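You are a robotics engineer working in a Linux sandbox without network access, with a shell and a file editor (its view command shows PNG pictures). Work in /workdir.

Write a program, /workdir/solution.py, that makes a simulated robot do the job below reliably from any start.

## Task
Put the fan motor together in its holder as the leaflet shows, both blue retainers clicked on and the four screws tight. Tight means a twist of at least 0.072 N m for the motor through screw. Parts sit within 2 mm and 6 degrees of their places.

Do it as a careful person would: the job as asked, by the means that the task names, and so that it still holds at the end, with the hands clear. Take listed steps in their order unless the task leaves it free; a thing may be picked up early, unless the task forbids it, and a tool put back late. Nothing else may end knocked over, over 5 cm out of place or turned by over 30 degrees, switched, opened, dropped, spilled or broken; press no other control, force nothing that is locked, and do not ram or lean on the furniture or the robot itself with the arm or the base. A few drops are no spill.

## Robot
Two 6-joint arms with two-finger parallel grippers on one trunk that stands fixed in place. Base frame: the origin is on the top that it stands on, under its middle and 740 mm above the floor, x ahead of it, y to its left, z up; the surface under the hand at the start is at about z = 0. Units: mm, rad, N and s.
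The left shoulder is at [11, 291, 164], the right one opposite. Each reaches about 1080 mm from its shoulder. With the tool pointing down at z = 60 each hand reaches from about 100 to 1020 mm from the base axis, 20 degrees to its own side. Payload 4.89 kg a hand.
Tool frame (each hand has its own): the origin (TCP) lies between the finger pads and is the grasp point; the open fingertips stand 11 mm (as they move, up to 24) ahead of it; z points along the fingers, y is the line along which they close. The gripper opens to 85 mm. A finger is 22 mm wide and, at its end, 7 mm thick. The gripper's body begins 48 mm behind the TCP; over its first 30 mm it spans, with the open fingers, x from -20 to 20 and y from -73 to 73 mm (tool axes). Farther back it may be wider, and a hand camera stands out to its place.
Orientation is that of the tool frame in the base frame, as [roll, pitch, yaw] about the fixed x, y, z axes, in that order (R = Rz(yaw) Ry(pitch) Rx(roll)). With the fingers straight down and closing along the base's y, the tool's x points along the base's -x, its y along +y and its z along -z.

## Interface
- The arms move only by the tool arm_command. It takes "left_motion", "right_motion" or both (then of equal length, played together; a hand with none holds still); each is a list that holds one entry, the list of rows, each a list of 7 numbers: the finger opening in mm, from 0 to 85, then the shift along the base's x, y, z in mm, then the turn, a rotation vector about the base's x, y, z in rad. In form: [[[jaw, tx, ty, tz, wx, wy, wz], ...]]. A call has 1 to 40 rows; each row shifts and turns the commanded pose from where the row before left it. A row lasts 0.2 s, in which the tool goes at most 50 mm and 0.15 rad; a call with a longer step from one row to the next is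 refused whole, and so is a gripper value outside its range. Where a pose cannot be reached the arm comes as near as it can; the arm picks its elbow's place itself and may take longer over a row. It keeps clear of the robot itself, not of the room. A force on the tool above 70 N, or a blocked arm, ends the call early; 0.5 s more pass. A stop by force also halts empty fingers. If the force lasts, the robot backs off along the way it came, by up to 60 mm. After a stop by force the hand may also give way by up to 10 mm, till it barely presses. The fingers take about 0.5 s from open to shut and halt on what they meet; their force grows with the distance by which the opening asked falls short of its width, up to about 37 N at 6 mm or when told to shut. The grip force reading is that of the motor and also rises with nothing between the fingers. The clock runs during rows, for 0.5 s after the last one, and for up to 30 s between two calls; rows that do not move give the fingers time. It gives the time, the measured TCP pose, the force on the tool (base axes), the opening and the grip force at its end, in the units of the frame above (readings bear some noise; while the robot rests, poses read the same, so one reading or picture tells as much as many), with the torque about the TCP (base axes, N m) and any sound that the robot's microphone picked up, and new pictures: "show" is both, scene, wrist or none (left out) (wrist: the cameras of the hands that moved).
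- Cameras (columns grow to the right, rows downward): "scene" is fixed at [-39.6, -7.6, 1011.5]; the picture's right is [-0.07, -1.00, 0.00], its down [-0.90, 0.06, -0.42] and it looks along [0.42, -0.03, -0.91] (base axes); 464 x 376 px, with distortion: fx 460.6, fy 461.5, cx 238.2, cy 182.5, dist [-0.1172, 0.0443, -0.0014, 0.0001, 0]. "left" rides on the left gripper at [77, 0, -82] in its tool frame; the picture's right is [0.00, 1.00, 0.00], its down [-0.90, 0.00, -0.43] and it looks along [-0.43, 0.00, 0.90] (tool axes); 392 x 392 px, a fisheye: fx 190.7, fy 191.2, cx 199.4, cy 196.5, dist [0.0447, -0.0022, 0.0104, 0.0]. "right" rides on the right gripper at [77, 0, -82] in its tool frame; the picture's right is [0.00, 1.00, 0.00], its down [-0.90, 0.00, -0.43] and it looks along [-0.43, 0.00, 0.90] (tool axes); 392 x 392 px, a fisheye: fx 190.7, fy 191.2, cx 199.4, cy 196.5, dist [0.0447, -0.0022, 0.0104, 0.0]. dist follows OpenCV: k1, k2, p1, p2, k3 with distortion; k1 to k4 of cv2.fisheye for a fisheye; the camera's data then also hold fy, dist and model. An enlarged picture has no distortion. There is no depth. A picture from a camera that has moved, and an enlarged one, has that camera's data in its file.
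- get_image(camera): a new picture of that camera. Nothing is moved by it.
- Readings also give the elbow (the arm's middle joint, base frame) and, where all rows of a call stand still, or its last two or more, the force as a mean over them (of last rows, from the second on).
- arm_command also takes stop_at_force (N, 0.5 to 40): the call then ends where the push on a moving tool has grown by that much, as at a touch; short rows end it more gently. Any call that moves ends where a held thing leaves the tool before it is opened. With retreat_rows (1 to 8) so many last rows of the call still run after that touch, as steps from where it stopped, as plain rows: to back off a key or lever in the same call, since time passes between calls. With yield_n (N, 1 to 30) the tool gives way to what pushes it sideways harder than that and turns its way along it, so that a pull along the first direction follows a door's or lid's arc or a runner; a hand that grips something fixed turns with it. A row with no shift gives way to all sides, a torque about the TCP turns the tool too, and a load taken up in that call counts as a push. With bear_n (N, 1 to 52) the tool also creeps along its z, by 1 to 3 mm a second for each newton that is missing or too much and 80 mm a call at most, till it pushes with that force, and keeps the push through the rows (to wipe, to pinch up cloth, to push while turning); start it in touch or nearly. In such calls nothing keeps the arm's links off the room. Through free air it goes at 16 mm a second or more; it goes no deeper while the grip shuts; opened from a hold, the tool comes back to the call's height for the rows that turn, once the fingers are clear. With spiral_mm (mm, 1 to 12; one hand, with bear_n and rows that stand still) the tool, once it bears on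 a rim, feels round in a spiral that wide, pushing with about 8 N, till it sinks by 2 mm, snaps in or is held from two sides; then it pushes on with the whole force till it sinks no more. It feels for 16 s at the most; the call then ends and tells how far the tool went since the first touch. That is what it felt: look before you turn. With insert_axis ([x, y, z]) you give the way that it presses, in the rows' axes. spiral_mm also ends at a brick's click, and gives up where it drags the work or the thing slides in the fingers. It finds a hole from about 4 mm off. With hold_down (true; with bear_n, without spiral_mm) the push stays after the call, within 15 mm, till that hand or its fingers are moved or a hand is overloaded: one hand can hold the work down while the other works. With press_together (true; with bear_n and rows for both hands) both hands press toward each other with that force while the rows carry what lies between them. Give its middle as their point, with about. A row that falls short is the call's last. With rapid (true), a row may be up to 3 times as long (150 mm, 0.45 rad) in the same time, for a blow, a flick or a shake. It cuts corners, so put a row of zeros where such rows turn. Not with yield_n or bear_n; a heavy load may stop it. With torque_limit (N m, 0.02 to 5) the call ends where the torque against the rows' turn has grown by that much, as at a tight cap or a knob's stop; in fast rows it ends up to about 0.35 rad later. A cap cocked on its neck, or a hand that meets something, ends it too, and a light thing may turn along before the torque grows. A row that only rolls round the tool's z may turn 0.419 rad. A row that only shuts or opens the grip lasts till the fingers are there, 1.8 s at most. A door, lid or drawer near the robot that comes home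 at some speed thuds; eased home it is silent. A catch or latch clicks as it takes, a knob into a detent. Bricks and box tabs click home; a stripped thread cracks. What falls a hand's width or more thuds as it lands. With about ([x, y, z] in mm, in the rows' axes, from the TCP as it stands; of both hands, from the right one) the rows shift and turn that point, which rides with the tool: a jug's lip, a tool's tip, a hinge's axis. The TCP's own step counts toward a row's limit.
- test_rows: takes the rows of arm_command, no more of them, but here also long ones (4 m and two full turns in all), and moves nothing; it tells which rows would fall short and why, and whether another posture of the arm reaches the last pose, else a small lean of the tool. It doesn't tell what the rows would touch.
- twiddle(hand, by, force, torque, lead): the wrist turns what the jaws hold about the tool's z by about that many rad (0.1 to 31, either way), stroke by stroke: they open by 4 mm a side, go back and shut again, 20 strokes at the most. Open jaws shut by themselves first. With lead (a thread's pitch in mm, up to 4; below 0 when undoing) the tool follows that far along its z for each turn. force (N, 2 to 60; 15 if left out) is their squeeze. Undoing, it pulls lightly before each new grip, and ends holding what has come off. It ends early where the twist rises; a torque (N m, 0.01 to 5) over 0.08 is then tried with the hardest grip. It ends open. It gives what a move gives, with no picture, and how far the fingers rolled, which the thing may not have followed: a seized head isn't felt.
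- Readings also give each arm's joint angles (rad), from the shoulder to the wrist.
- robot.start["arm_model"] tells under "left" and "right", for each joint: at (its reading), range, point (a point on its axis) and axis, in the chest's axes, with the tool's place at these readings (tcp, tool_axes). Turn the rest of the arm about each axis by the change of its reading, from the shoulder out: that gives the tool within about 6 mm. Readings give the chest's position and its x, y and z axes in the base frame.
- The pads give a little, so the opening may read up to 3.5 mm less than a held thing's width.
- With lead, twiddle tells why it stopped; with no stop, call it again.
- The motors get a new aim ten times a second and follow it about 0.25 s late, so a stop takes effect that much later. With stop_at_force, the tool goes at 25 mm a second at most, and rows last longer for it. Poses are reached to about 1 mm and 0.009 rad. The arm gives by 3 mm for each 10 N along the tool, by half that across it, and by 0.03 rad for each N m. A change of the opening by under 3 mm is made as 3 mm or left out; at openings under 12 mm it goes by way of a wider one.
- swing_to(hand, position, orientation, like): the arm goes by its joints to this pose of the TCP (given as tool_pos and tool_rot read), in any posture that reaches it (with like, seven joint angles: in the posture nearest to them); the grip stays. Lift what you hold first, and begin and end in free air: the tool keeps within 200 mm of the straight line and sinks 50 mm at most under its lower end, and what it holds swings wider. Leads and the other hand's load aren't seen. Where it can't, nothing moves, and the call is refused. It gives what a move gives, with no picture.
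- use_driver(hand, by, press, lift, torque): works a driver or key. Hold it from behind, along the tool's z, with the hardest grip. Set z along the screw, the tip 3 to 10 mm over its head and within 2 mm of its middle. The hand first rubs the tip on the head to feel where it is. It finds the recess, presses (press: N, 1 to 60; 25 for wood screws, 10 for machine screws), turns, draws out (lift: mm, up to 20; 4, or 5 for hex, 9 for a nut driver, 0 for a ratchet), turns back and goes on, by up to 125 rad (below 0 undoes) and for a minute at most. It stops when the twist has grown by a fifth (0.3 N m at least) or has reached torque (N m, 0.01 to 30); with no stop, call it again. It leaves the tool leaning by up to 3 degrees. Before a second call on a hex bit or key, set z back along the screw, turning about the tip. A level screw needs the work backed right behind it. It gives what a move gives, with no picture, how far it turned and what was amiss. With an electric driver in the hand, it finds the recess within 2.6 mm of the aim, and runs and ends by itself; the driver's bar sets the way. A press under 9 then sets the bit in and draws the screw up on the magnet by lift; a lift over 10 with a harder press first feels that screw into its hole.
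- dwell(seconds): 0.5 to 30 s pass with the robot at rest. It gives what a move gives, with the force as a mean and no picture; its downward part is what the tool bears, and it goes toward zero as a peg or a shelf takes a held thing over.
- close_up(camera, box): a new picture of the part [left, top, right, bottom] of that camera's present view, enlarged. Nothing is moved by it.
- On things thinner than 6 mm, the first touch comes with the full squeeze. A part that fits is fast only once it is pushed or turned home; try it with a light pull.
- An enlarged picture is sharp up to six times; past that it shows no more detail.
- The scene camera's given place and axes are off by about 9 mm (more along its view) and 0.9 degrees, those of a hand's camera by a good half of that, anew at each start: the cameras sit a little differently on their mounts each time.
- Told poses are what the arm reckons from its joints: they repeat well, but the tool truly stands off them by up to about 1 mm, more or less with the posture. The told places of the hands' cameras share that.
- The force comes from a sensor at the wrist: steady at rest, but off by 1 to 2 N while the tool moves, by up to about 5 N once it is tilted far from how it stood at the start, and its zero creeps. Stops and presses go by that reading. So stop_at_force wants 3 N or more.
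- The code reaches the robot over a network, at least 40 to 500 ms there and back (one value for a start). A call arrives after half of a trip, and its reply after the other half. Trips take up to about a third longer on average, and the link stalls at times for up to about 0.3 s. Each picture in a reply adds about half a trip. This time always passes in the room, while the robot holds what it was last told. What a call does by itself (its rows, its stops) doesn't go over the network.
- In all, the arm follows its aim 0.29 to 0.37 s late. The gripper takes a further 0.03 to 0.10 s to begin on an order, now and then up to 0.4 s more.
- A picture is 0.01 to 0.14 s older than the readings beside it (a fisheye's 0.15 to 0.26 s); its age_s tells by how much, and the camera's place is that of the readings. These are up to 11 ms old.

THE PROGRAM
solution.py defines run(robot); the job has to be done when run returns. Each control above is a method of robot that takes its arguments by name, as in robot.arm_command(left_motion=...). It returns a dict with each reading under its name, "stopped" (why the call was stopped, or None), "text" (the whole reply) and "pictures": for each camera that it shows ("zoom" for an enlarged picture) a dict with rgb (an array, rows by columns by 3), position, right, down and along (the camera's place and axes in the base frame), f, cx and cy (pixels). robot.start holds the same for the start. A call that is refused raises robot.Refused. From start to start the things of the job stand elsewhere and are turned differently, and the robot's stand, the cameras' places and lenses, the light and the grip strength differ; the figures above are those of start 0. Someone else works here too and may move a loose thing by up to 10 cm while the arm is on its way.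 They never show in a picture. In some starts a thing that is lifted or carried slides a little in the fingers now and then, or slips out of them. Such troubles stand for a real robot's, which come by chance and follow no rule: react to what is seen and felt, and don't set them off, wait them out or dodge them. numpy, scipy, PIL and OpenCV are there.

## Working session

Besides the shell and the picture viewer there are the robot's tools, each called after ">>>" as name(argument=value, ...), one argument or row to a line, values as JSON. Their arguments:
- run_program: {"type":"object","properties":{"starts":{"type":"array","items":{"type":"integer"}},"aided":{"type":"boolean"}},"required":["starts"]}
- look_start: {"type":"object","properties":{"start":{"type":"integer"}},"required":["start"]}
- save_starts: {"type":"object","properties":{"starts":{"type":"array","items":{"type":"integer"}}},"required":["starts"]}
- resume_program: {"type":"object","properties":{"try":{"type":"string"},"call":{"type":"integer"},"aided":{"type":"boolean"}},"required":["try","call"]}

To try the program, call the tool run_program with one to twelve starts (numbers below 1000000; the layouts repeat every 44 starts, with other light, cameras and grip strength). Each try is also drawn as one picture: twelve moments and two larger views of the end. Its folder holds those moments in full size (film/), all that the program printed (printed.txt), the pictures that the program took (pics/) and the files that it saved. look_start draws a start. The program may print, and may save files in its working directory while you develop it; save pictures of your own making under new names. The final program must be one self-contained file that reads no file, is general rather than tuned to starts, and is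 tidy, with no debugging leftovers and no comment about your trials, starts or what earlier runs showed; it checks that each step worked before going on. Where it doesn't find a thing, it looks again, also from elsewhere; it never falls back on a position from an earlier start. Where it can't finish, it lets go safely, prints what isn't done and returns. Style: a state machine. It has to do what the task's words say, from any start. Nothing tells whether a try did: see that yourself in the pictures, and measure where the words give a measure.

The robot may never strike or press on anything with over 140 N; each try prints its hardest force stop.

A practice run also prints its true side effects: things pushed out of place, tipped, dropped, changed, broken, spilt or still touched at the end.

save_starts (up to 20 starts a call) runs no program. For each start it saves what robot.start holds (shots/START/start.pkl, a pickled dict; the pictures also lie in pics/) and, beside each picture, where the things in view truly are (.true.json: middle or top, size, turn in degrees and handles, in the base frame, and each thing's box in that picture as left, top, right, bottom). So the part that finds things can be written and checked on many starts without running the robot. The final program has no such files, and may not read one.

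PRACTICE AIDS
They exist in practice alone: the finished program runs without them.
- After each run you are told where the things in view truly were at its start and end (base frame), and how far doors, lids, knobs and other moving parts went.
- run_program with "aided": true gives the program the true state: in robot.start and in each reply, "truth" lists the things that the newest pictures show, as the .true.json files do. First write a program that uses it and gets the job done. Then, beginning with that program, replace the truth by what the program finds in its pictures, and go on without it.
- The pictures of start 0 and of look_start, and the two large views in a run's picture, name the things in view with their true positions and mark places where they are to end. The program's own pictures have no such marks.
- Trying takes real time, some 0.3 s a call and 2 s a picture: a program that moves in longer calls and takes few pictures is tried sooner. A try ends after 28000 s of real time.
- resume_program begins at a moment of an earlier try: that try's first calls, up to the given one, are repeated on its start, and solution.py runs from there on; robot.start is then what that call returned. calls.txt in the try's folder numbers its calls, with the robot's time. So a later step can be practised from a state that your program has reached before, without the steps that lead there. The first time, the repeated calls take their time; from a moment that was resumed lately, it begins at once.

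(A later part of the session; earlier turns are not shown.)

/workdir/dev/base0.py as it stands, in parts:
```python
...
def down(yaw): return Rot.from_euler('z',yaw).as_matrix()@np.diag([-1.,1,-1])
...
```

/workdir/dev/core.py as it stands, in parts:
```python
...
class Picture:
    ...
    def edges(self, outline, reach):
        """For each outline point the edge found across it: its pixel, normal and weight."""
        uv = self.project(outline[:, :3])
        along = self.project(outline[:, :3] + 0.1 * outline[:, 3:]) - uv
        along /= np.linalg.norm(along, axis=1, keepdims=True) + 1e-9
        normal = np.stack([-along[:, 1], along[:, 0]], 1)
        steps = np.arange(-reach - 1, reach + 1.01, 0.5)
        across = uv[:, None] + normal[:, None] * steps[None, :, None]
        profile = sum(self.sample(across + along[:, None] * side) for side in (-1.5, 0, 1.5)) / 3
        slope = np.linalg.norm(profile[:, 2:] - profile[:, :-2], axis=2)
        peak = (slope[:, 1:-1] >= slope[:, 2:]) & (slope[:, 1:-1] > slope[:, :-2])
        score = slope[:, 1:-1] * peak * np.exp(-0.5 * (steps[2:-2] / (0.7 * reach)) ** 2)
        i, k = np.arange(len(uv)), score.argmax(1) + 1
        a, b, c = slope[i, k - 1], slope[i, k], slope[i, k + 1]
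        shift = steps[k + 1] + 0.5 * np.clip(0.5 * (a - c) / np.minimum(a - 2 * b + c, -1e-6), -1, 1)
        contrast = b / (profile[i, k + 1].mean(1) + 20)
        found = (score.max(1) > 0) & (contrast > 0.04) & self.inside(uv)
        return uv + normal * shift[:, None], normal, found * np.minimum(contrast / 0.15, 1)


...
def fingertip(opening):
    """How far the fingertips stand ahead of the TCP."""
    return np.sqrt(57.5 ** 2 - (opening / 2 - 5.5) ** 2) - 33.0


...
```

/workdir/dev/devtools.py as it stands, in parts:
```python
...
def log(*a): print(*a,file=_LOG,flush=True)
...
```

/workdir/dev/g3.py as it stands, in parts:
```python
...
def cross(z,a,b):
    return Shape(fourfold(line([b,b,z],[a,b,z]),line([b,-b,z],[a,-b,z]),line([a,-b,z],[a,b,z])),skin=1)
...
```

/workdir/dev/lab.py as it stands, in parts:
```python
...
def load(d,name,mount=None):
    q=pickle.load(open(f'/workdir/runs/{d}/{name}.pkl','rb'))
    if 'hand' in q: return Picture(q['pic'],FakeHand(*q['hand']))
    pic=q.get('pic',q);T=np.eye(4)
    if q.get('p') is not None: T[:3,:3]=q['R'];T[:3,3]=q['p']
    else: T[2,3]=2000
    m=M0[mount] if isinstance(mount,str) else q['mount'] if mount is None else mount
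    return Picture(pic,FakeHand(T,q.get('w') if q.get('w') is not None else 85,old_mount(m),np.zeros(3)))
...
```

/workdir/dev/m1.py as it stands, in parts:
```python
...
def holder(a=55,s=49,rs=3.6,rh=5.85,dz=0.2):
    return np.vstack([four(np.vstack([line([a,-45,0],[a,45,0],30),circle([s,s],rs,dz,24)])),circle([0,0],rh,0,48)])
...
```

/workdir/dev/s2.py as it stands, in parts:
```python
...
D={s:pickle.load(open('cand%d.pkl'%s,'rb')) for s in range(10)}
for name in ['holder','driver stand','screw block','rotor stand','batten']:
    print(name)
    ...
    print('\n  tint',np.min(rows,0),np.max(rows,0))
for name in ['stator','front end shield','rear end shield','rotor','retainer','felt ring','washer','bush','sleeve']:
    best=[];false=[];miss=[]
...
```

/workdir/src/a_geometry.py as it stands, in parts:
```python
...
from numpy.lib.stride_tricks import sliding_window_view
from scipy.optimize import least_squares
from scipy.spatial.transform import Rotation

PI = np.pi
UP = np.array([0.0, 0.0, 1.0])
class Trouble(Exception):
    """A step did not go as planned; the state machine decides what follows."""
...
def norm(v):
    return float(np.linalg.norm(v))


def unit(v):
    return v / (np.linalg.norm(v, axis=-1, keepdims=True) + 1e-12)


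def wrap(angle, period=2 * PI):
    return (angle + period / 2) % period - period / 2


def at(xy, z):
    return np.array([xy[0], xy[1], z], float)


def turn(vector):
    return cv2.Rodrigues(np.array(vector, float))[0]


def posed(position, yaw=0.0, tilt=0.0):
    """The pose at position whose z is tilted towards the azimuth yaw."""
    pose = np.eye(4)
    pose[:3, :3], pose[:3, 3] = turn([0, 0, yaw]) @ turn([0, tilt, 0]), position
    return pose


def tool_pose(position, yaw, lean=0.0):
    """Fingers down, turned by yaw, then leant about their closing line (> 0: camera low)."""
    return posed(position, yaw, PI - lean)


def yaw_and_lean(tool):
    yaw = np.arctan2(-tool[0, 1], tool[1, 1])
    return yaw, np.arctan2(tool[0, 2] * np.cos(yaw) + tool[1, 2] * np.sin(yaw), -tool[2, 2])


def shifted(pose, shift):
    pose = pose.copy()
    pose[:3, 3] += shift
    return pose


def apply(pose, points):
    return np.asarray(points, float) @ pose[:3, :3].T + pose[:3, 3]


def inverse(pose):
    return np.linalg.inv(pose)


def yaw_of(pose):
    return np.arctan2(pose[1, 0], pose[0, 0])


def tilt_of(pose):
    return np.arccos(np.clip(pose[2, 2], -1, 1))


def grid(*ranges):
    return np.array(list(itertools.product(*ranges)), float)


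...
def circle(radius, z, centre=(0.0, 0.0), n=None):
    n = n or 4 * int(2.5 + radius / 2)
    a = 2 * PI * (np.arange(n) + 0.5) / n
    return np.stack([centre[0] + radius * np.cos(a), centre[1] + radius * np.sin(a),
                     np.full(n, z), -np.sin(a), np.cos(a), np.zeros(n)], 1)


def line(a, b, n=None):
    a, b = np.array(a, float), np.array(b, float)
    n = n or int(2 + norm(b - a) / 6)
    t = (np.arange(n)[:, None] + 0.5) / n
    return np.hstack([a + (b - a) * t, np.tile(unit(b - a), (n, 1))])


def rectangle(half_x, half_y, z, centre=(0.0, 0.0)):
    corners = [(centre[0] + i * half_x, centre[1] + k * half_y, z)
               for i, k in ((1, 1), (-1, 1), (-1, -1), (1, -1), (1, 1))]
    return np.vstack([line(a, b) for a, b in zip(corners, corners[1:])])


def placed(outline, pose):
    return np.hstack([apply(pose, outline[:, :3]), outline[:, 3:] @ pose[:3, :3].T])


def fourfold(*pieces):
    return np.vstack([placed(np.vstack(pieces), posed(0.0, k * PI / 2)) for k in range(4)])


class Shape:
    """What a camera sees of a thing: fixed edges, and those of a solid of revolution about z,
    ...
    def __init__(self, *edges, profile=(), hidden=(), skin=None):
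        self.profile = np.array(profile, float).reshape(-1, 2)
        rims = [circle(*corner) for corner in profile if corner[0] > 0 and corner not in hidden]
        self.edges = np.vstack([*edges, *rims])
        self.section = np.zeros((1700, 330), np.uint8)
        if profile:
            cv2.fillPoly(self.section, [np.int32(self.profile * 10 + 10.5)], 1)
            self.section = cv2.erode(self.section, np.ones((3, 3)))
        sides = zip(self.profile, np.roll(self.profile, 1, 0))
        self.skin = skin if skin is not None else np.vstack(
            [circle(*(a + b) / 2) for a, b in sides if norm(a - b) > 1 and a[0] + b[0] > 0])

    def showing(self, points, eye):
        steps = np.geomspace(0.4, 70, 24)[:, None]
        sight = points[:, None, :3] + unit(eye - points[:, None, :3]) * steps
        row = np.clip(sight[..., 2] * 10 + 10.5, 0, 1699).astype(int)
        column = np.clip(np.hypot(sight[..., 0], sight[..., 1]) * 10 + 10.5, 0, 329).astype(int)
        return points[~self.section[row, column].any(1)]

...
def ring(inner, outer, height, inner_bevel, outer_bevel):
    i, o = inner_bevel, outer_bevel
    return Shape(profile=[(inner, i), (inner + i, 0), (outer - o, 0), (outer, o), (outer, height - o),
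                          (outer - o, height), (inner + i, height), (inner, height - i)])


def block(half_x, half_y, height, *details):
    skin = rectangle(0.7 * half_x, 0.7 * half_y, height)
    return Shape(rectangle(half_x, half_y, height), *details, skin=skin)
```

View /workdir/t.png

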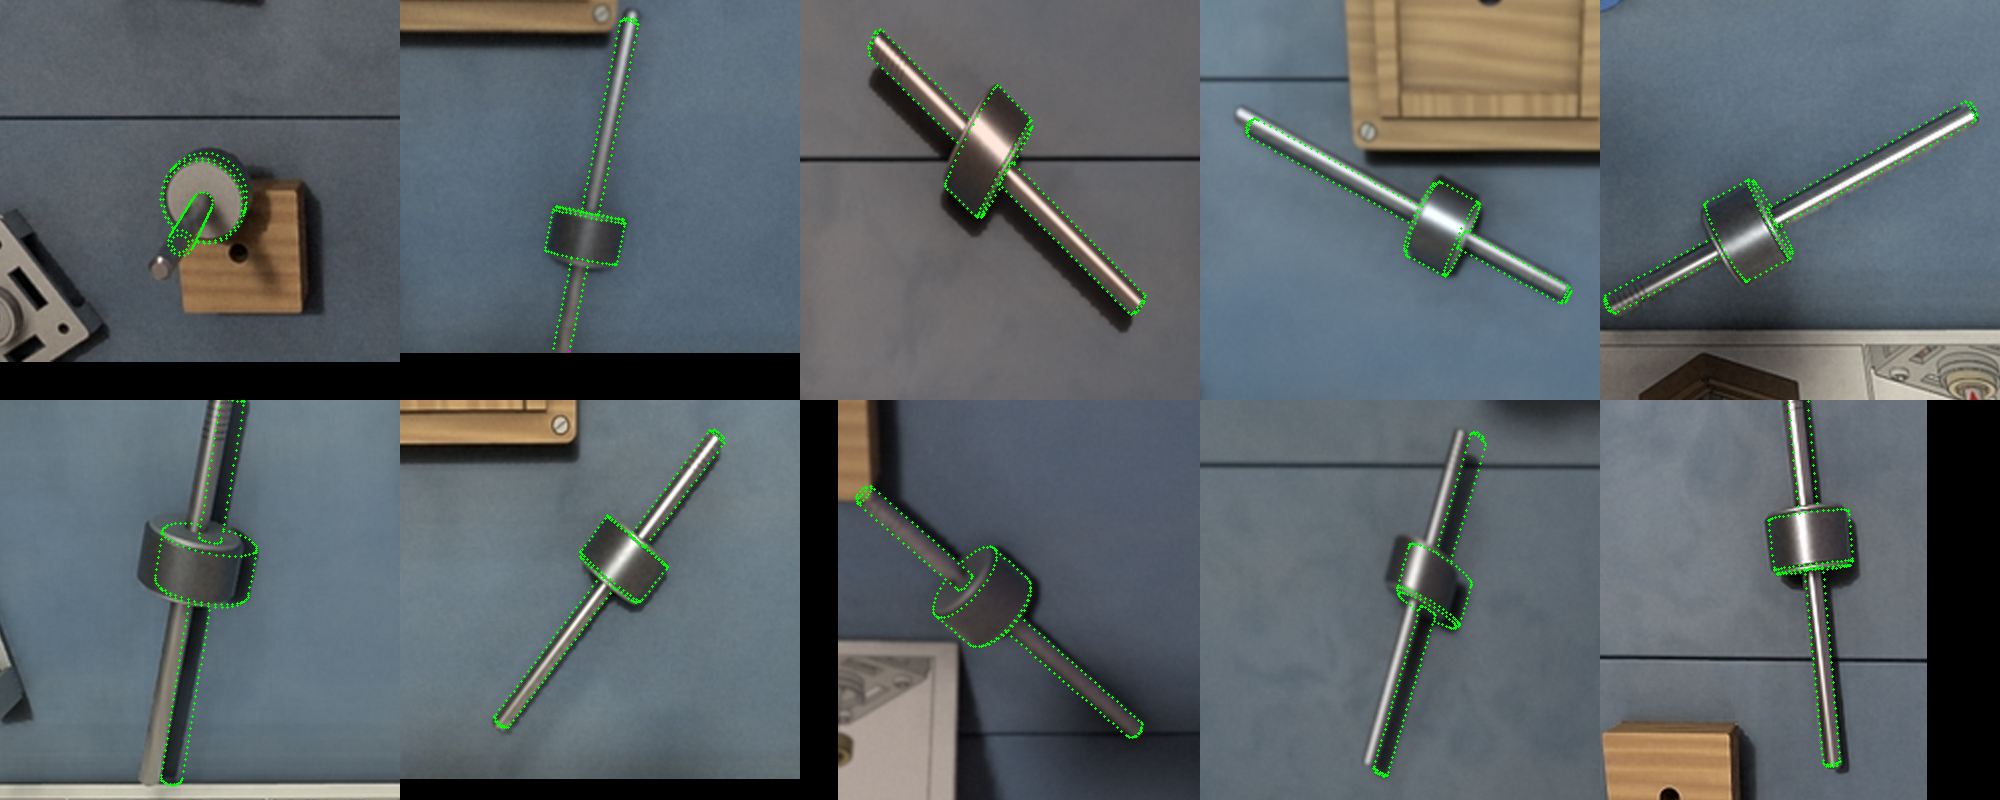

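```bash
cd /workdir/dev && cat e8.py e9.py | head -50; grep -h -i "snap\|heard" ../runs/01[128]_start0/log.txt | cut -c1-420 | head; grep -h "short" ../runs/00*/printed.txt ../runs/00*/log.txt 2>/dev/null | cut -c1-900 | head -5
```

```text
def run(robot):
    L,R=hands0(robot)
    L.H=L.H-[0.68,-1.13]
    R.grip(12);st(R,'g');R.move(at(R.H,57+24.5+5));R.move(at(R.H,57+24.5-5),step=1,stop_at_force=4);st(R,'touch')
    for n in (10,20,30,40,50):
        R.play(R.still(6),bear_n=n);st(R,'bear %d'%n)
    R.resync();R.move(R.aim+[0,0,30]);keep(R.look(at(R.H,55),22),'ret_p2',R);log(truth(R,'retainer'))
    R.move(at(R.H,57+24.5+5));R.move(at(R.H,57+24.5-5),step=0.7,stop_at_force=3);st(R,'touch')
    z=pickwasher(R,np.array([183.35,-193.35]))
    put(R,R.H,0,z+53.5,'washer',16,force=4);letgo(R,16,'washer',58,20)
    R.move([400,-200,330])
    z=pick(L,[261.3,200.1],3.01-PI,62,17,'stator',12);put(L,L.H,0,z+49,'stator',62);letgo(L,62,'stator',80,50)
    L.move(at(L.aim,330))
    L.move([377,213,260],rest=1);keep(L.look([377,213,120],70),'rotor_a',L);log(truth(L,'rotor'))
    L.move([377,213,260],yaw=1.2,rest=1);keep(L.look([377,213,120],70),'rotor_b',L)
def run(robot):
    L,R=hands0(robot)
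    L.H=L.H-[0.68,-1.13]
    log([k for k in robot.start.keys()])
    foot=np.array([369.72-0.68,211.9+1.13,0.4]);d=np.array([0.11,-0.01,1]);d/=norm(d)
    G=foot+d*136;lean=PI/4-0.11
    back=-tool_axes(0,lean)[:,2]
    L.jaw=24
    L.move(G+back*60+[0,0,60],yaw=0,lean=lean);L.move(G+back*45,rest=1);keep(L.look(foot+d*80,80),'r_before',L)
    L.move(G,step=5,stop_at_force=6);st(L,'at')
    L.grip(0);st(L,'shut');keep(L.look(foot+d*80,80),'r_shut',L)
    L.move(G+[-6,0,60],step=20,rest=1);st(L,'up')
    L.move(G+[-6,0,120],lean=PI/4,rest=2);st(L,'up')
    P=L.position
    keep(L.look(P-[0,0,60],110),'r_all',L);log(truth(L,'rotor'))
    keep(L.look(P-[0,0,74],28),'r_core',L);keep(L.look(P-[0,0,130],20),'r_tip',L);keep(L.look(P+[0,0,10],20),'r_top',L)
    L.move(at(L.H,136+120),rest=2);st(L,'over');P=L.position
    keep(L.look(P-[0,0,136],50),'r_over',L);log(truth(L,'rotor'))
    L.move(at(L.H,136+70),rest=2);st(L,'over2');P=L.position
    keep(L.look(P-[0,0,80],60),'r_over2',L);log(truth(L,'rotor'))
bear 30 r t 184.4 p [320.1 -25.3  80. ] aim [320.6 -25.4  81.5] F [-6.  -2.9 29. ] w 12.4 gf 1.9  heard: snap
driven r t 649.2 p [295.1 -49.5 301.6] aim [295.1 -49.5 301.6] F [ 0.3  0.  -5.9] w 42.1 gf 36.6 the twist has grown heard: click turned: 0.0
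heard: click
['stopped', 'text', 'clock', 'chest position', 'chest axes', 'heard', 'turned', 'truth', 'pictures']
again r t 675.6 p [294.  -48.7 301.5] aim [294.  -48.7 301.5] F [ 0.4 -0.1 -6.4] w 42.1 gf 36.9 the twist has grown heard: click turned: 0.0
heard: click
driven r t 719.7 p [295.6   0.3 301.6] aim [295.6   0.3 301.6] F [ 0.3 -0.2 -5.9] w 42.1 gf 37.0 the twist has grown heard: click turned: 0.0
heard: click
['stopped', 'text', 'clock', 'chest position', 'chest axes', 'heard', 'turned', 'truth', 'pictures']
{'stopped': None, 'text': "left hand would fall short: row 1 (row 1: the arm would meet the robot's body; short by 197.0 mm and 0.0 rad; no clear posture reaches the last pose from here)", 'left hand would fall short': "row 1 (row 1: the arm would meet the robot's body; short by 197.0 mm and 0.0 rad; no clear posture reaches the last pose from here)", 'pictures': {}}
left hand would fall short: row 1 (row 1: the arm would meet the robot's body; short by 75.0 mm and 0.0 rad; no clear posture reaches the last pose from here)
```

```bash
cd /workdir && grep -h "felt" runs/009_start0/log.txt | cut -c1-200 | head -8
cat > src/b_vision.py <<'E'


# ---------------------------------------------------------------- pictures

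def fingertip(opening):
    """How far the fingertips stand ahead of the TCP."""
    return np.sqrt(57.5 ** 2 - (opening / 2 - 5.5) ** 2) - 33.0


def camera_pose(data):
    u, _, vt = np.linalg.svd(np.array([data["right"], data["down"], data["along"]], float).T)
    pose = posed(data["position"])
    pose[:3, :3] = u @ vt
    return pose


class Picture:
    """An enlarged picture of a hand's camera, with the hand's pose and opening at the time."""

    def __init__(self, data, hand):
        self.rgb = np.asarray(data["rgb"], np.float32)
        self.smooth = cv2.GaussianBlur(self.rgb, (0, 0), 0.7)
        self.f, self.centre = data["f"], np.array([data["cx"], data["cy"]])
        self.told, self.hand = camera_pose(data), hand
        self.told_tool, self.opening = hand.told, hand.opening
        self.correct()

    def correct(self):
        """Takes over the hand's present calibration."""
        self.tool = shifted(self.told_tool, self.hand.shift)
        self.camera = shifted(self.told, self.hand.shift - self.hand.bias) @ self.hand.mount
        self.eye = self.camera[:3, 3]

    def project(self, points):
        v = (np.asarray(points, float) - self.eye) @ self.camera[:3, :3]
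        return self.centre + self.f * v[..., :2] / np.maximum(v[..., 2:], 1.0)

    def pixel_size(self, point):
        return norm(point - self.eye) / self.f

    def inside(self, pixels):
        return ((pixels > 1) & (pixels < np.array(self.rgb.shape[1::-1]) - 2)).all(-1)

    def shows(self, points):
        """Which points are in the picture and not behind the hand's own fingers."""
        tool = inverse(self.tool)
        p, eye = apply(tool, points)[:, None], apply(tool, self.eye)
        share = (p[..., :1] - np.array([[-11], [0], [11]])) / (p[..., :1] - eye[0] + 1e-6)
        sight = p + (eye - p) * np.clip(share, 0, 1)
        back = fingertip(self.opening) - sight[..., 2]
        aside = np.abs(sight[..., 1]) - self.opening / 2
        finger = (back > -1) & (aside > -0.3) & (aside < np.where(back > 17, 33, 9))
        behind = ((finger | (back > 68)) & (np.abs(sight[..., 0]) < 11.1)).any(1)
        return self.inside(self.project(points)) & ~behind

    def outline(self, shape, pose):
        outline = shape.outline(pose, self.eye)
        return outline[self.shows(apply(pose, outline[:, :3]))]

    def sample(self, pixels):
        q = np.asarray(pixels, np.float32)
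        return cv2.remap(self.smooth, q[..., 0], q[..., 1], cv2.INTER_LINEAR,
                         borderMode=cv2.BORDER_REPLICATE)

    def edges(self, outline, reach):
        """For each outline point the edge found across it: its pixel, normal and weight."""
        uv = self.project(outline[:, :3])
        along = unit(self.project(outline[:, :3] + 0.1 * outline[:, 3:]) - uv)
        normal = along[:, ::-1] * [-1, 1]
        steps = np.arange(-reach - 1, reach + 1.01, 0.5)
        across = uv[:, None] + normal[:, None] * steps[None, :, None]
        profile = sum(self.sample(across + along[:, None] * side) for side in (-1.5, 0, 1.5)) / 3
        slope = np.linalg.norm(profile[:, 2:] - profile[:, :-2], axis=2)
        peak = (slope[:, 1:-1] >= slope[:, 2:]) & (slope[:, 1:-1] > slope[:, :-2])
        score = slope[:, 1:-1] * peak * np.exp(-0.5 * (steps[2:-2] / (0.7 * reach)) ** 2)
        i, k = np.arange(len(uv)), score.argmax(1) + 1
        a, b, c = slope[i, k - 1], slope[i, k], slope[i, k + 1]
        shift = steps[k + 1] + 0.5 * np.clip(0.5 * (a - c) / np.minimum(a - 2 * b + c, -1e-6), -1, 1)
        contrast = b / (profile[i, k + 1].mean(1) + 20)
        weight = (score.max(1) > 0) * (contrast > 0.04) * np.minimum(contrast / 0.15, 1)
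        return uv + normal * shift[:, None], normal, weight

    def edge_field(self, pixels, spacing):
        """The edges at a grid of pixels that lie spacing apart: complex numbers whose angle is
        twice that of the edge's normal, and whose length is near 1 on a clear edge."""
        blurred = cv2.GaussianBlur(self.rgb, (0, 0), max(0.4 * spacing, 0.5))
        image = cv2.remap(blurred, *np.float32(pixels).transpose(2, 0, 1), cv2.INTER_LINEAR)
        first, second = (cv2.Sobel(np.log(image + 25), cv2.CV_32F, *order, scale=1 / 8)
                         for order in ((0, 1), (1, 0)))
        gradient = first + 1j * second
        valid = cv2.erode(np.uint8(self.inside(pixels)), np.ones((3, 3)))
        return valid * (gradient ** 2).sum(2) / ((np.abs(gradient) ** 2).sum(2) + 0.003)

    def tint(self, shape, pose):
        """The thing's colour against the table round it: redness, yellowness and brightness."""
        skin = apply(pose, shape.showing(shape.skin, apply(inverse(pose), self.eye))[:, :3])
        radius = np.linalg.norm(shape.edges[:, :2], axis=1).max()
        table = np.vstack([circle(radius + gap, 0, pose[:2, 3])[:, :3] for gap in (6, 14, 30)])
        colours = [np.log(self.sample(self.project(p[self.shows(p)])[None])[0] + 12)
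                   if self.shows(p).any() else np.zeros((1, 3)) for p in (skin, table)]
        own, ground = (c @ np.array([[1, -1, 0], [0, 1, -1], [0, 1, 0]]).T for c in colours)
        ground = ground[ground[:, :2].sum(1) <= np.median(ground[:, :2].sum(1))]
        return np.median(own, 0) - np.median(ground, 0)


def adjust(pictures, shape, pose_of, spread, reaches, near=0.8):
    """Finds the parameters (0 give or take spread) that lay the shape on the pictures' edges.

    Returns them, and the share of the outline that then lies near an edge (pixels)."""
    spread = np.array(spread, float)
    free, x, share = np.flatnonzero(spread), np.zeros(len(spread)), 0.0
    for reach in reaches:
        pose = pose_of(x)
        outlines = [(picture, picture.outline(shape, pose)) for picture in pictures]
        seen = [(picture, outline[:, :3], *picture.edges(placed(outline, pose), reach))
                for picture, outline in outlines if len(outline) > 8]
        if not seen:
            return x, 0.0

        def misses(x):
            pose = pose_of(x)
            return np.concatenate([((picture.project(apply(pose, points)) - pixel) * normal).sum(1)
                                   for picture, points, pixel, normal, _ in seen])

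        found, miss = np.concatenate([s[4] for s in seen]), misses(x)
        slopes = 100 * np.stack([misses(x + trial / 100) - miss for trial in np.diag(spread)[free]], 1)
        step = np.zeros(len(free))
        for _ in range(6):
            weight = 0.3 * found / (1 + ((miss + slopes @ step) / max(0.4, reach / 5)) ** 2)
            step = -np.linalg.solve((slopes.T * weight) @ slopes + np.eye(len(free)),
                                    (slopes.T * weight) @ miss + x[free] / spread[free])
        x[free] += step * spread[free]
        share = float(np.mean(np.sqrt(found) * (np.abs(misses(x)) < near)))
    return x, share


def fit(pictures, shape, pose, spread, reach=1.5, frame=None):
    """The shape's pose, from a guess that is within reach (mm), and the share of its edges found.

    spread: how far the guess may be off along and about the axes of frame."""
    frame = posed(apply(pose, shape.middle)) if frame is None else frame
    size = pictures[0].pixel_size(apply(pose, shape.middle))
    reaches = [*np.geomspace(max(reach / size, 2), 2, 5), max(1.5, 0.25 / size)]
    x, share = adjust(pictures, shape, lambda x: nudged(pose, x, frame), spread, reaches,
                      max(0.8, 0.2 / size))
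    return nudged(pose, x, frame), share


def search(picture, shape, poses, half, scale, count=1):
    """Slides each of the poses level by up to half; gives the best (score, pose) of count places."""
    n, eye, centre = int(half / scale), picture.eye, apply(poses[0], shape.middle)
    traces = []
    for pose in poses:
        outline = placed(shape.outline(pose, eye), pose)
        p, q = (eye + (v - eye) * (centre[2] - eye[2]) / (v[:, 2:] - eye[2])
                for v in (outline[:, :3], outline[:, :3] + 0.1 * outline[:, 3:]))
        weights = np.complex64(-(unit((q - p)[:, :2]) @ [1, -1j]) ** 2 / len(p))
        traces.append((np.rint((p - centre)[:, :2] / scale).astype(int), weights))
    margin = max(np.abs(cells).max() for cells, _ in traces)
    steps = np.arange(-margin - n, margin + n + 1) * scale
    level = centre + np.stack(np.meshgrid(steps, steps, [0.0], indexing="ij"), -1)[:, :, 0]
    field = picture.edge_field(picture.project(level), scale / picture.pixel_size(centre))
    windows = sliding_window_view(np.complex64(field), (2 * n + 1, 2 * n + 1))
    scores = np.array([np.tensordot(weights, windows[tuple((cells + margin).T)], 1).real
                       for cells, weights in traces])
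    best = scores.max(0)
    peaks = np.argwhere(best == cv2.dilate(best, np.ones((9, 9))))
    return [(float(best[i, k]), shifted(poses[scores[:, i, k].argmax()], at([i - n, k - n], 0) * scale))
            for i, k in peaks[np.argsort(-best[tuple(peaks.T)])[:count]]]


def rate(picture, shape, pose, moves, scale):
    """How well the outline lies on the picture's edges after each of many small moves of the pose."""
    spacing = max(scale / picture.pixel_size(apply(pose, shape.middle)), 1)
    columns, rows = (np.arange(0, size, spacing) for size in picture.rgb.shape[1::-1])
    field = picture.edge_field(np.stack(np.meshgrid(columns, rows), -1), spacing)
    outline = placed(picture.outline(shape, pose), pose)
    p, q = (picture.project(v @ moves[:, :3, :3].transpose(0, 2, 1) + moves[:, None, :3, 3])
            for v in (outline[:, :3], outline[:, :3] + 0.1 * outline[:, 3:]))
    cells = np.clip(np.rint(p / spacing), 0, [len(columns) - 1, len(rows) - 1]).astype(int)
    match = -(unit(q - p) @ [-1j, 1]) ** 2 * field[cells[..., 1], cells[..., 0]]
    return match.real.sum(1) / max(len(outline), 20)
E
python3 - <<'E'
s=open('/workdir/src/a_geometry.py').read()
s=s.replace('''def yaw_of(pose):''','''def nudged(pose, change, frame):
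    """The pose shifted by change[:3] and turned by change[3:6], along and about frame's axes."""
    move = posed(change[:3])
    move[:3, :3] = turn(change[3:6])
    return frame @ move @ inverse(frame) @ pose


def yaw_of(pose):''')
s=s.replace('''        self.section = np.zeros''','''        self.middle = self.edges[:, :3].mean(0)
        self.section = np.zeros''')
s=s.replace("1700, 330","2300, 330").replace("0, 1699","0, 2299").replace("from scipy.optimize import least_squares\n","")
open('/workdir/src/a_geometry.py','w').write(s)
E
cat > src/c_things.py <<'E'


# ---------------------------------------------------------------- the things of the job
# A thing's frame has its origin in the middle of its foot and z along its axis.

@dataclass
class Grip:
    """How a part is taken: its width, the heights on its axis at which the fingers may end, the
    angles between them and the axis, the opening asked, and the room left while they come down."""
    width: float
    heights: tuple
    angles: tuple = (0.0,)
    squeeze: float = 0.0
    spare: float = 9.0


@dataclass(eq=False)
class Kind:
    """A sort of thing. boxes: (half x, half y, bottom, top) of what it fills; period: its symmetry
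    about z (0: round); tint: bounds on its redness, yellowness and brightness against the table;
    rests: the (tilt, height of its origin) in which it may lie, the usual ones first; head: what
    shows of it when it stands in a hole. A thing without a grip stays where it is."""
    name: str
    shape: Shape
    boxes: list
    period: float = 0.0
    tint: tuple = ((-9, -9, -9), (9, 9, 9))
    grip: Grip = None
    rests: tuple = ((0.0, 0.0),)
    usual: int = 1
    head: Shape = None

    @property
    def height(self):
        return max(box[3] for box in self.boxes)

    @property
    def radius(self):
        return max(max(box[:2]) for box in self.boxes)

    @property
    def span(self):
        """How far it reaches from its middle."""
        return np.hypot(self.radius, self.radius if self.period else self.height / 2)


@dataclass(eq=False)
class Thing:
    kind: Kind
    pose: np.ndarray
    score: float = 1.0

    @property
    def middle(self):
        return apply(self.pose, [0, 0, self.kind.height / 2])

    def distance(self, points):
        """How far the points are from the thing (below 0 inside)."""
        p, nearest = apply(inverse(self.pose), points), np.inf
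        for half_x, half_y, bottom, top in self.kind.boxes:
            level = (np.abs(p[..., :2]) - (half_x, half_y) if self.kind.period
                     else np.linalg.norm(p[..., :2], axis=-1, keepdims=True) - half_x)
            out = np.concatenate([level, np.maximum(bottom - p[..., 2:], p[..., 2:] - top)], -1)
            nearest = np.minimum(nearest, np.linalg.norm(np.maximum(out, 0), axis=-1)
                                 + np.minimum(out.max(-1), 0))
        return nearest


def ring_kind(name, shape, tint, grip):
    radius, height = shape.profile.max(0)
    rests = [(tilt, radius * np.sin(tilt)) for tilt in np.radians([0, 90, 20, 40, 60])]
    return Kind(name, shape, [(radius, radius, 0, height)], 0.0, tint, grip, rests)


def shield(top, *edges):
    """An end shield: the edges of a quarter of it, and its bearing cup, whose rim is at top."""
    cup = [(4.75, top - 15), (15, top - 15), (15, top - 0.45), (14.55, top), (13.2, top),
           (12.5, top - 0.8), (12.5, top - 5), (5.7, top - 5), (4.75, top - 5.9)]
    slot = rectangle(4, 11, top - 10.9, (23, 0))
    return Shape(fourfold(slot, *edges), profile=cup, hidden=[cup[k] for k in (0, 1, 3, 5, 6)])


HOLES = 24.5 * np.array([[1, 1], [-1, -1], [-1, 1], [1, -1]])
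SCREW_PLACES = np.array([[0, y, 4] for y in (45, 15, -15, -45)], float)
WOOD = ((0.15, 0.25, -1.2), (1.1, 1.3, 9))
GREY = ((-0.2, -0.2, -9), (0.3, 0.3, 9))
SLANTS = tuple(np.radians([45, 60, 30]))

HOLDER = Kind("holder", block(55, 55, 30, circle(5.85, 30, n=32), fourfold(circle(3.6, 30.2, (49, 49)))),
              [(55, 55, 0, 31), (44, 44, 0, 35)], PI / 2, WOOD)
SCREW_BLOCK = Kind("screw block", block(15, 62, 32), [(15, 62, 0, 32)], PI, WOOD)
ROTOR_STAND = Kind("rotor stand", block(28, 28, 40, circle(4.3, 40)), [(28, 28, 0, 40)], PI / 2, WOOD)
DRIVER_STAND = Kind("driver stand", block(35, 53, 69.5, circle(5.4, 69.5)), [(35, 53, 0, 70)], PI, WOOD)
BATTEN = Kind("batten", block(45, 5.5, 9), [(45, 5.5, 0, 9)], PI, WOOD)
SHEET = [(-5, -210, 110), (-5, -210, 4), (-5, 210, 4), (-5, 210, 110)]
LEAFLET = Kind("leaflet", Shape(*map(line, SHEET, SHEET[1:]), skin=line((-5, -200, 8), (-5, 200, 8))),
               [(5, 212, 0, 324)], 2 * PI, rests=[(np.radians(35), 0.0)])
PEDESTAL = Kind("robot's foot", None, [(80, 80, 0, 100)])

REAR_SHIELD = Kind(
    "rear end shield",
    shield(15, line([34, -16, 4.1], [34, 16, 4.1]), circle(5.9, 29.7, HOLES[0]), circle(2.35, 29.3, HOLES[0])),
    [(34, 34, 0, 34)], PI / 2, GREY, Grip(29, (6.5,)))
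FRONT_SHIELD = Kind(
    "front end shield", shield(35, line([34, -28, 24.1], [34, 28, 24.1]), circle(2.75, 24.1, HOLES[0])),
    [(34, 34, 0, 24.5), (15, 15, 0, 35)], PI / 2, GREY, Grip(29, (26.5,)))
WINDING = [(19.5, 31), (28, 31), (28, 37), (25.5, 41), (22, 41), (19.5, 37)]
STATOR = Kind(
    "stator", Shape(fourfold(line([31, -26, 30.6], [31, 26, 30.6]), circle(2.8, 30.6, HOLES[0])),
                    profile=WINDING, hidden=WINDING, skin=circle(24, 41.5)),
    [(31, 31, 0, 31), (28, 28, 0, 42)], PI / 2, ((0.4, 0.2, -9), (9, 9, 9)), Grip(62, (17, 21), spare=12))
SHAFT = [(0, 0), (2.7, 0), (4, 1.4), (4, 51.6), (15.8, 51.6), (17, 53.1), (17, 71.7), (15.8, 73.2),
         (4, 73.2), (4, 154.6), (2.7, 156), (0, 156)]
ROTOR = Kind(
    "rotor", Shape(profile=SHAFT, hidden=[SHAFT[k] for k in (1, 3, 8, 10)]),
    [(4, 4, 0, 156), (17, 17, 51.5, 73.5)], 0.0, GREY, Grip(8, (108, 122, 136, 96), SLANTS, spare=16),
    [(PI / 2, 17), (np.radians(98.5), 27.2), (np.radians(77), 4),
     *((tilt, 4 * np.sin(tilt)) for tilt in np.radians([7, 20, 35, 50, 65]))], usual=2,
    head=Shape(profile=[(0, 135), (4, 135), *SHAFT[-3:]], hidden=[(4, 135)]))
SCREW_HEAD = [(4.5, 47.7), (4.5, 50.4), (3.3, 52), (0, 52)]
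SCREW = Kind(
    "screw", Shape(profile=[(0, 0), (1.5, 0), (2.1, 0.6), (2.1, 47.7), *SCREW_HEAD]),
    [(2.1, 2.1, 0, 52), (4.5, 4.5, 47.7, 52)], 0.0, GREY, Grip(8.8, (44,), (0.0, *SLANTS)),
    [(np.radians(87.2), 2.1)], head=Shape(profile=[(0, 47.7), *SCREW_HEAD]))
PATCH = [(-21.1, y, z) for y, z in ((13.2, 124.8), (13.2, 189.5), (-13.2, 189.5), (-13.2, 124.8))]
LABEL = np.vstack([line(a, b, 16) for a, b in zip(PATCH, PATCH[1:] + PATCH[:1])])
CROSS = fourfold(line([1.1, 1.1, 220], [5, 1.1, 220], 5), line([1.1, -1.1, 220], [5, -1.1, 220], 5))
BODY = [(3.1, 86), (12, 92), (21, 118), (20.9, 220), (0, 220)]
DRIVER = Kind(
    "driver", Shape(LABEL, profile=[(0, 0), (0.5, 0), (2.5, 5), (2.5, 19), (3.1, 19), *BODY],
                    hidden=[(2.5, 19), (3.1, 19), *BODY]),
    [(3.2, 3.2, 0, 86), (22, 22, 86, 220)], 2 * PI, grip=Grip(42, (178,), spare=18),
    head=Shape(LABEL, CROSS, skin=CROSS))
CAP = [(13, 0), (15, 0), (15, 9.05), (14.55, 9.5), (10.5, 9.5), (10.5, 10.6), (10.1, 11), (8.9, 11),
       (8.5, 10.4), (8.5, 9.5), (5.5, 9.5), (4.75, 8.7), (4.75, 8), (5.3, 7.5), (13, 7.5)]
RETAINER = ring_kind("retainer", Shape(profile=CAP, hidden=[CAP[k] for k in (3, 4, 6, 7, 9, 10)]),
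                     ((-9, -9, -9), (0.06, -0.03, 9)), Grip(29.7, (3,)))
BUSH = ring_kind("bush", ring(4.25, 7, 12, 0.9, 0.45), ((0.15, 0.3, -1.5), (0.9, 9, 0.3)), Grip(14, (6.3,)))
FELT = ring_kind("felt ring", ring(7.4, 12, 10, 0.8, 0.45), ((0.05, 0.25, -0.5), (0.4, 9, 9)),
                 Grip(24, (6.2,), squeeze=23))
WASHER = ring_kind("washer", ring(4.3, 8, 4, 0.8, 0.4), ((0.35, -0.2, -9), (9, 0.3, 9)),
                   Grip(16, (0.5,), squeeze=13, spare=7))
SLEEVE = ring_kind("sleeve", ring(4.3, 7, 10, 0.8, 0.4), ((-0.2, -0.2, -9), (0.25, 0.22, -0.15)),
                   Grip(13.8, (5,)))

FIXTURES = [DRIVER_STAND, SCREW_BLOCK, ROTOR_STAND, BATTEN]
LOOSE = [STATOR, FRONT_SHIELD, REAR_SHIELD, ROTOR, RETAINER, FELT, WASHER, BUSH, SLEEVE, SCREW]


def resting_poses(kind, rests, scale):
    """The ways the kind may lie, each with its middle over the origin."""
    poses = []
    for tilt, z in rests:
        sweep = kind.span * (1 if kind.period else np.sin(tilt)) if kind.grip else 0
        period = kind.period if tilt == 0 else 2 * PI
        for yaw in np.arange(0, period, min(3.2 * scale / sweep, 0.5)) if sweep else [0.0]:
            pose = posed([0, 0, z], yaw, tilt)
            poses.append(shifted(pose, -at(Thing(kind, pose).middle, 0)))
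    return poses


def looseness(kind, pose):
    """How far a thing that lies about like pose may be off it: along x, y, z, then about them."""
    if not kind.grip:
        return 3, 3, 0, 0, 0, 0.005
    if tilt_of(pose) < 0.01:
        return 3, 3, 0, 0, 0, 0.1 * bool(kind.period)
    return 3, 3, 0.3, 0.02, 0.02, 0.1


def spot(picture, kind, centre, half, rests, count=1):
    """The likeliest things of the kind whose middle is within half of centre."""
    scale = max(min(kind.span / 24, 1.8), min(picture.pixel_size(at(centre, 0)), 0.8))
    poses = [shifted(pose, at(centre, 0)) for pose in resting_poses(kind, rests, scale)]
    things = []
    for score, pose in search(picture, kind.shape, poses, half + scale, scale, count):
        if score > 0.25:
            pose, share = fit([picture], kind.shape, pose, looseness(kind, pose), 2 * scale)
            tint = picture.tint(kind.shape, pose)
            if ((tint > kind.tint[0]) & (tint < kind.tint[1])).all():
                things.append(Thing(kind, pose, (score + share) / 2))
    return things
E
cat > src/d_hands.py <<'E'


# ---------------------------------------------------------------- hands

def gripper_balls(opening):
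    """Balls (x, y, z, radius) in the tool's frame that fill the gripper and its camera."""
    tip, half = fingertip(opening), opening / 2
    pads = grid(np.linspace(-10, 10, 6), [half + 1, half + 6.5], tip - np.array([1, 5, 11, 17]), [1])
    links = grid([-5, 5], half + np.array([7, 17, 25]), tip - np.array([26, 36, 46]), [8])
    body = grid([0], [20, max(half + 15, 45)], [-45, -65], [24])
    rest = [[0, 0, -95, 48], [0, 0, -140, 48], [0, 0, -190, 48], [50, 0, -92, 26], [77, 0, -82, 28]]
    side = np.vstack([pads, links, body])
    return np.vstack([side, side * [1, -1, 1, 1], rest])


def filling_balls(kind):
    points = np.vstack([grid(np.linspace(-x, x, 3 + int(x / 7)), np.linspace(-y, y, 3 + int(y / 7)),
                             np.linspace(low, top, 2 + int((top - low) / 20)))
                        for x, y, low, top in kind.boxes])
    return np.hstack([points, np.zeros((len(points), 1))])


def carried(balls, pose):
    return np.hstack([apply(pose, balls[:, :3]), balls[:, 3:]])


class Hand:
    """One arm with its gripper and camera. Poses are in the frame that both hands share."""

    def __init__(self, robot, side):
        self.robot, self.side, self.reply = robot, side, robot.start
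        self.outward = 1 if side == "left" else -1
        self.base = np.add(robot.start["chest position"], robot.start["arm_model"][side]["point"][0])
        self.mount, self.bias, self.shift = np.eye(4), np.zeros(3), np.zeros(3)
        self.lens = robot.start["pictures"][side]
        self.lens_pose = inverse(self.told) @ camera_pose(self.lens)
        self.jaw = 85.0
        self.load = None    # the thing in the fingers, with its pose in the tool's frame

    @property
    def told(self):
        pose = posed(self.reply[f"{self.side}_tool_pos"])
        pose[:3, :3] = Rotation.from_euler("xyz", self.reply[f"{self.side}_tool_rot"]).as_matrix()
        return pose

    @property
    def pose(self):
        return shifted(self.told, self.shift)

    @property
    def opening(self):
        return float(self.reply[f"{self.side}_gripper_width"])

    @property
    def foot(self):
        """Where the foot of the held thing is."""
        return (self.pose @ self.load.pose)[:3, 3]

    def posture(self, tool):
        """The arm's heading, its wrist's roll and balls that fill its links; None out of reach."""
        wrist = tool[:3, 3] - 242 * tool[:3, 2]
        out = (wrist - self.base)[:2]
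        if norm(out) < 190:
            return None
        heading = np.arctan2(out[1], out[0]) + self.outward * np.arcsin(134 / norm(out))
        ahead, left = turn([0, 0, heading]).T[:2]
        inward = -self.outward * left
        knuckle = wrist - 100 * unit(np.cross(tool[:3, 2], left))
        x, z = (knuckle - self.base) @ ahead, knuckle[2] - self.base[2]
        length = np.hypot(x, z)
        roll = np.arctan2(-left @ tool[:3, 0], left @ tool[:3, 1])
        if not 130 < length < 800 or abs(roll) > 2.98:
            return None
        rise = np.arctan2(z, x) + np.arccos((425 ** 2 + length ** 2 - 392 ** 2) / (2 * 425 * length))
        elbow = self.base + 425 * (np.cos(rise) * ahead + np.sin(rise) * UP)
        centres = np.vstack([np.linspace(self.base, elbow, 5) + 138 * inward,
                             np.linspace(elbow + 7 * inward, knuckle - 127 * inward, 5), knuckle, wrist])
        return heading, roll, np.hstack([centres, np.full((len(centres), 1), 60)])

    def angles(self, tool):
        """The tool's yaw, counted the way that keeps the wrist within its range, and its lean."""
        yaw, lean = yaw_and_lean(tool)
        out = (tool[:3, 3] - self.base)[:2]
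        heading, roll, _ = self.posture(tool) or (np.arctan2(out[1], out[0]), 0.0, None)
        return np.array([heading + roll + wrap(yaw - heading - roll), lean])

    def between(self, start, goal, step, swing=0.13):
        """Tool poses after start, up to goal, at most step (mm) and swing (rad) apart."""
        a, b = (np.concatenate([pose[:3, 3], self.angles(pose)]) for pose in (start, goal))
        n = int(max(1, np.ceil(norm((b - a)[:3]) / step), np.ceil(np.abs(b - a)[3:].sum() / swing)))
        return [tool_pose(v[:3], *v[3:]) for v in np.linspace(a, b, n + 1)[1:]]

    def rows(self, corners, step, swing=0.13):
        corners = [self.pose, *corners]
        poses = corners[:1] + [pose for a, b in zip(corners, corners[1:])
                               for pose in self.between(a, b, step, swing)]
        return [[float(v) for v in (self.jaw, *(b - a)[:3, 3],
                                    *Rotation.from_matrix(b[:3, :3] @ a[:3, :3].T).as_rotvec())]
                for a, b in zip(poses, poses[1:])]

    def still(self, count):
        return [[float(self.jaw)] + [0.0] * 6 for _ in range(count)]

    def play(self, rows, **options):
        """Returns whether a touch ended the rows; any other stop is trouble."""
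        for first in range(0, len(rows), 40):
            self.reply = self.robot.arm_command(**{f"{self.side}_motion": [rows[first:first + 40]]}, **options)
            stopped = self.reply["stopped"]
            if stopped and "as much as was asked" not in stopped:
                raise Trouble(f"the {self.side} hand was stopped: {stopped}")
            if stopped:
                return True
        return False

    def move(self, *corners, step=35.0):
        self.play(self.rows(corners, step) + self.still(1))
        if norm((self.pose - corners[-1])[:3, 3]) > 8:
            raise Trouble(f"the {self.side} hand fell short of its aim")

    def rise(self, height, step=15.0):
        self.move(shifted(self.pose, height * UP), step=step)

    def feel(self, shift, force, step=1.5):
        """Moves by shift, or till it touches with force; returns whether it touched."""
        n = int(np.ceil(norm(shift) / step)) or 1
        row = [float(v) for v in (self.jaw, *(shift / n), 0, 0, 0)]
        return self.play([row] * n, stop_at_force=force)

    def settle(self, target, point=(0, 0, 0)):
        """Brings point (in the tool's frame) to target with small corrections."""
        for _ in range(5):
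            miss = target - apply(self.pose, point)
            if norm(miss[:2]) < 0.35 and abs(miss[2]) < 0.6:
                return
            n = int(np.ceil(norm(miss) / 12))
            self.play([[float(v) for v in (self.jaw, *(miss / n), 0, 0, 0)]] * n + self.still(1))

    def grip(self, opening):
        self.jaw = float(min(opening, 85))
        self.play(self.still(2))

    def look(self, point, radius):
        """An enlarged picture of what lies within radius of point."""
        lens, v = self.lens, apply(inverse(self.pose @ self.lens_pose @ self.mount), point)
        off_axis = max(norm(v[:2]), 1e-6)
        angle = np.arctan2(off_axis, v[2])
        angle *= 1 + sum(k * angle ** (2 * i + 2) for i, k in enumerate(lens["dist"]))
        middle = np.array([lens["cx"], lens["cy"]]) + lens["f"] * angle * v[:2] / off_axis
        size = np.array(np.shape(lens["rgb"])[1::-1])
        half = np.clip(lens["f"] * np.arctan(radius / norm(v)), size[0] / 12, size[0] / 2.6)
        middle = np.clip(middle, half, size - half)
        box = [int(round(k)) for k in (*(middle - half), *(middle + half))]
        return Picture(self.robot.close_up(camera=self.side, box=box)["pictures"]["zoom"], self)

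    def calibrate(self, pictures, holder):
        """Fits the camera's mount to pictures of the holder taken all round; returns its pose."""
        self.bias = at(np.mean([(p.told - p.told_tool)[:2, 3] - p.told_tool[:2, :3] @ self.lens_pose[:3, 3]
                                + self.lens_pose[:3, 3] @ np.eye(3)[:, :2] * 0 for p in pictures], 0), 0)
        mount, frame = self.mount, posed(holder[:3, 3])

        def pose_of(x):
            self.mount = mount @ nudged(np.eye(4), x[:6], np.eye(4))
            for picture in pictures:
                picture.correct()
            return nudged(holder, [x[6], x[7], 0, 0, 0, x[8]], frame)

        spread = [6, 6, 8, 0.01, 0.01, 0.01, 10, 10, 0.01]
        x, share = adjust(pictures, HOLDER.shape, pose_of, spread, [24, 16, 10, 6, 4, 2.5, 2, 2])
        if share < 0.5:
            raise Trouble(f"the {self.side} camera does not agree with the holder")
        return pose_of(x)
E
```

```text
felt down r t 72.9 p [230.6 -63.9  30.2] aim [229.85 -63.65  30.13] F [ 0.  -0.2  0.2] w 34.0 gf 0.1 
felt shut r t 74.7 p [230.6 -63.9  30.4] aim [229.85 -63.65  30.13] F [ 0.  -0.2  0.6] w 23.2 gf 1.3 
felt up r t 76.4 p [230.7 -63.8  60.5] aim [229.85 -63.65  60.13] F [ 0.2  0.1 -0.2] w 23.2 gf 1.8 
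felt over r t 84.8 p [321.8 -25.1  86. ] aim [320.26 -25.18  86.13] F [-0.1  0.1  0.4] w 23.2 gf 1.0 
felt in 70.1 r t 89.7 p [321.7 -24.1  69.1] aim [321.7 -24.1  69.1] F [0.  0.2 1. ] w 23.2 gf 1.6 TOUCH
```

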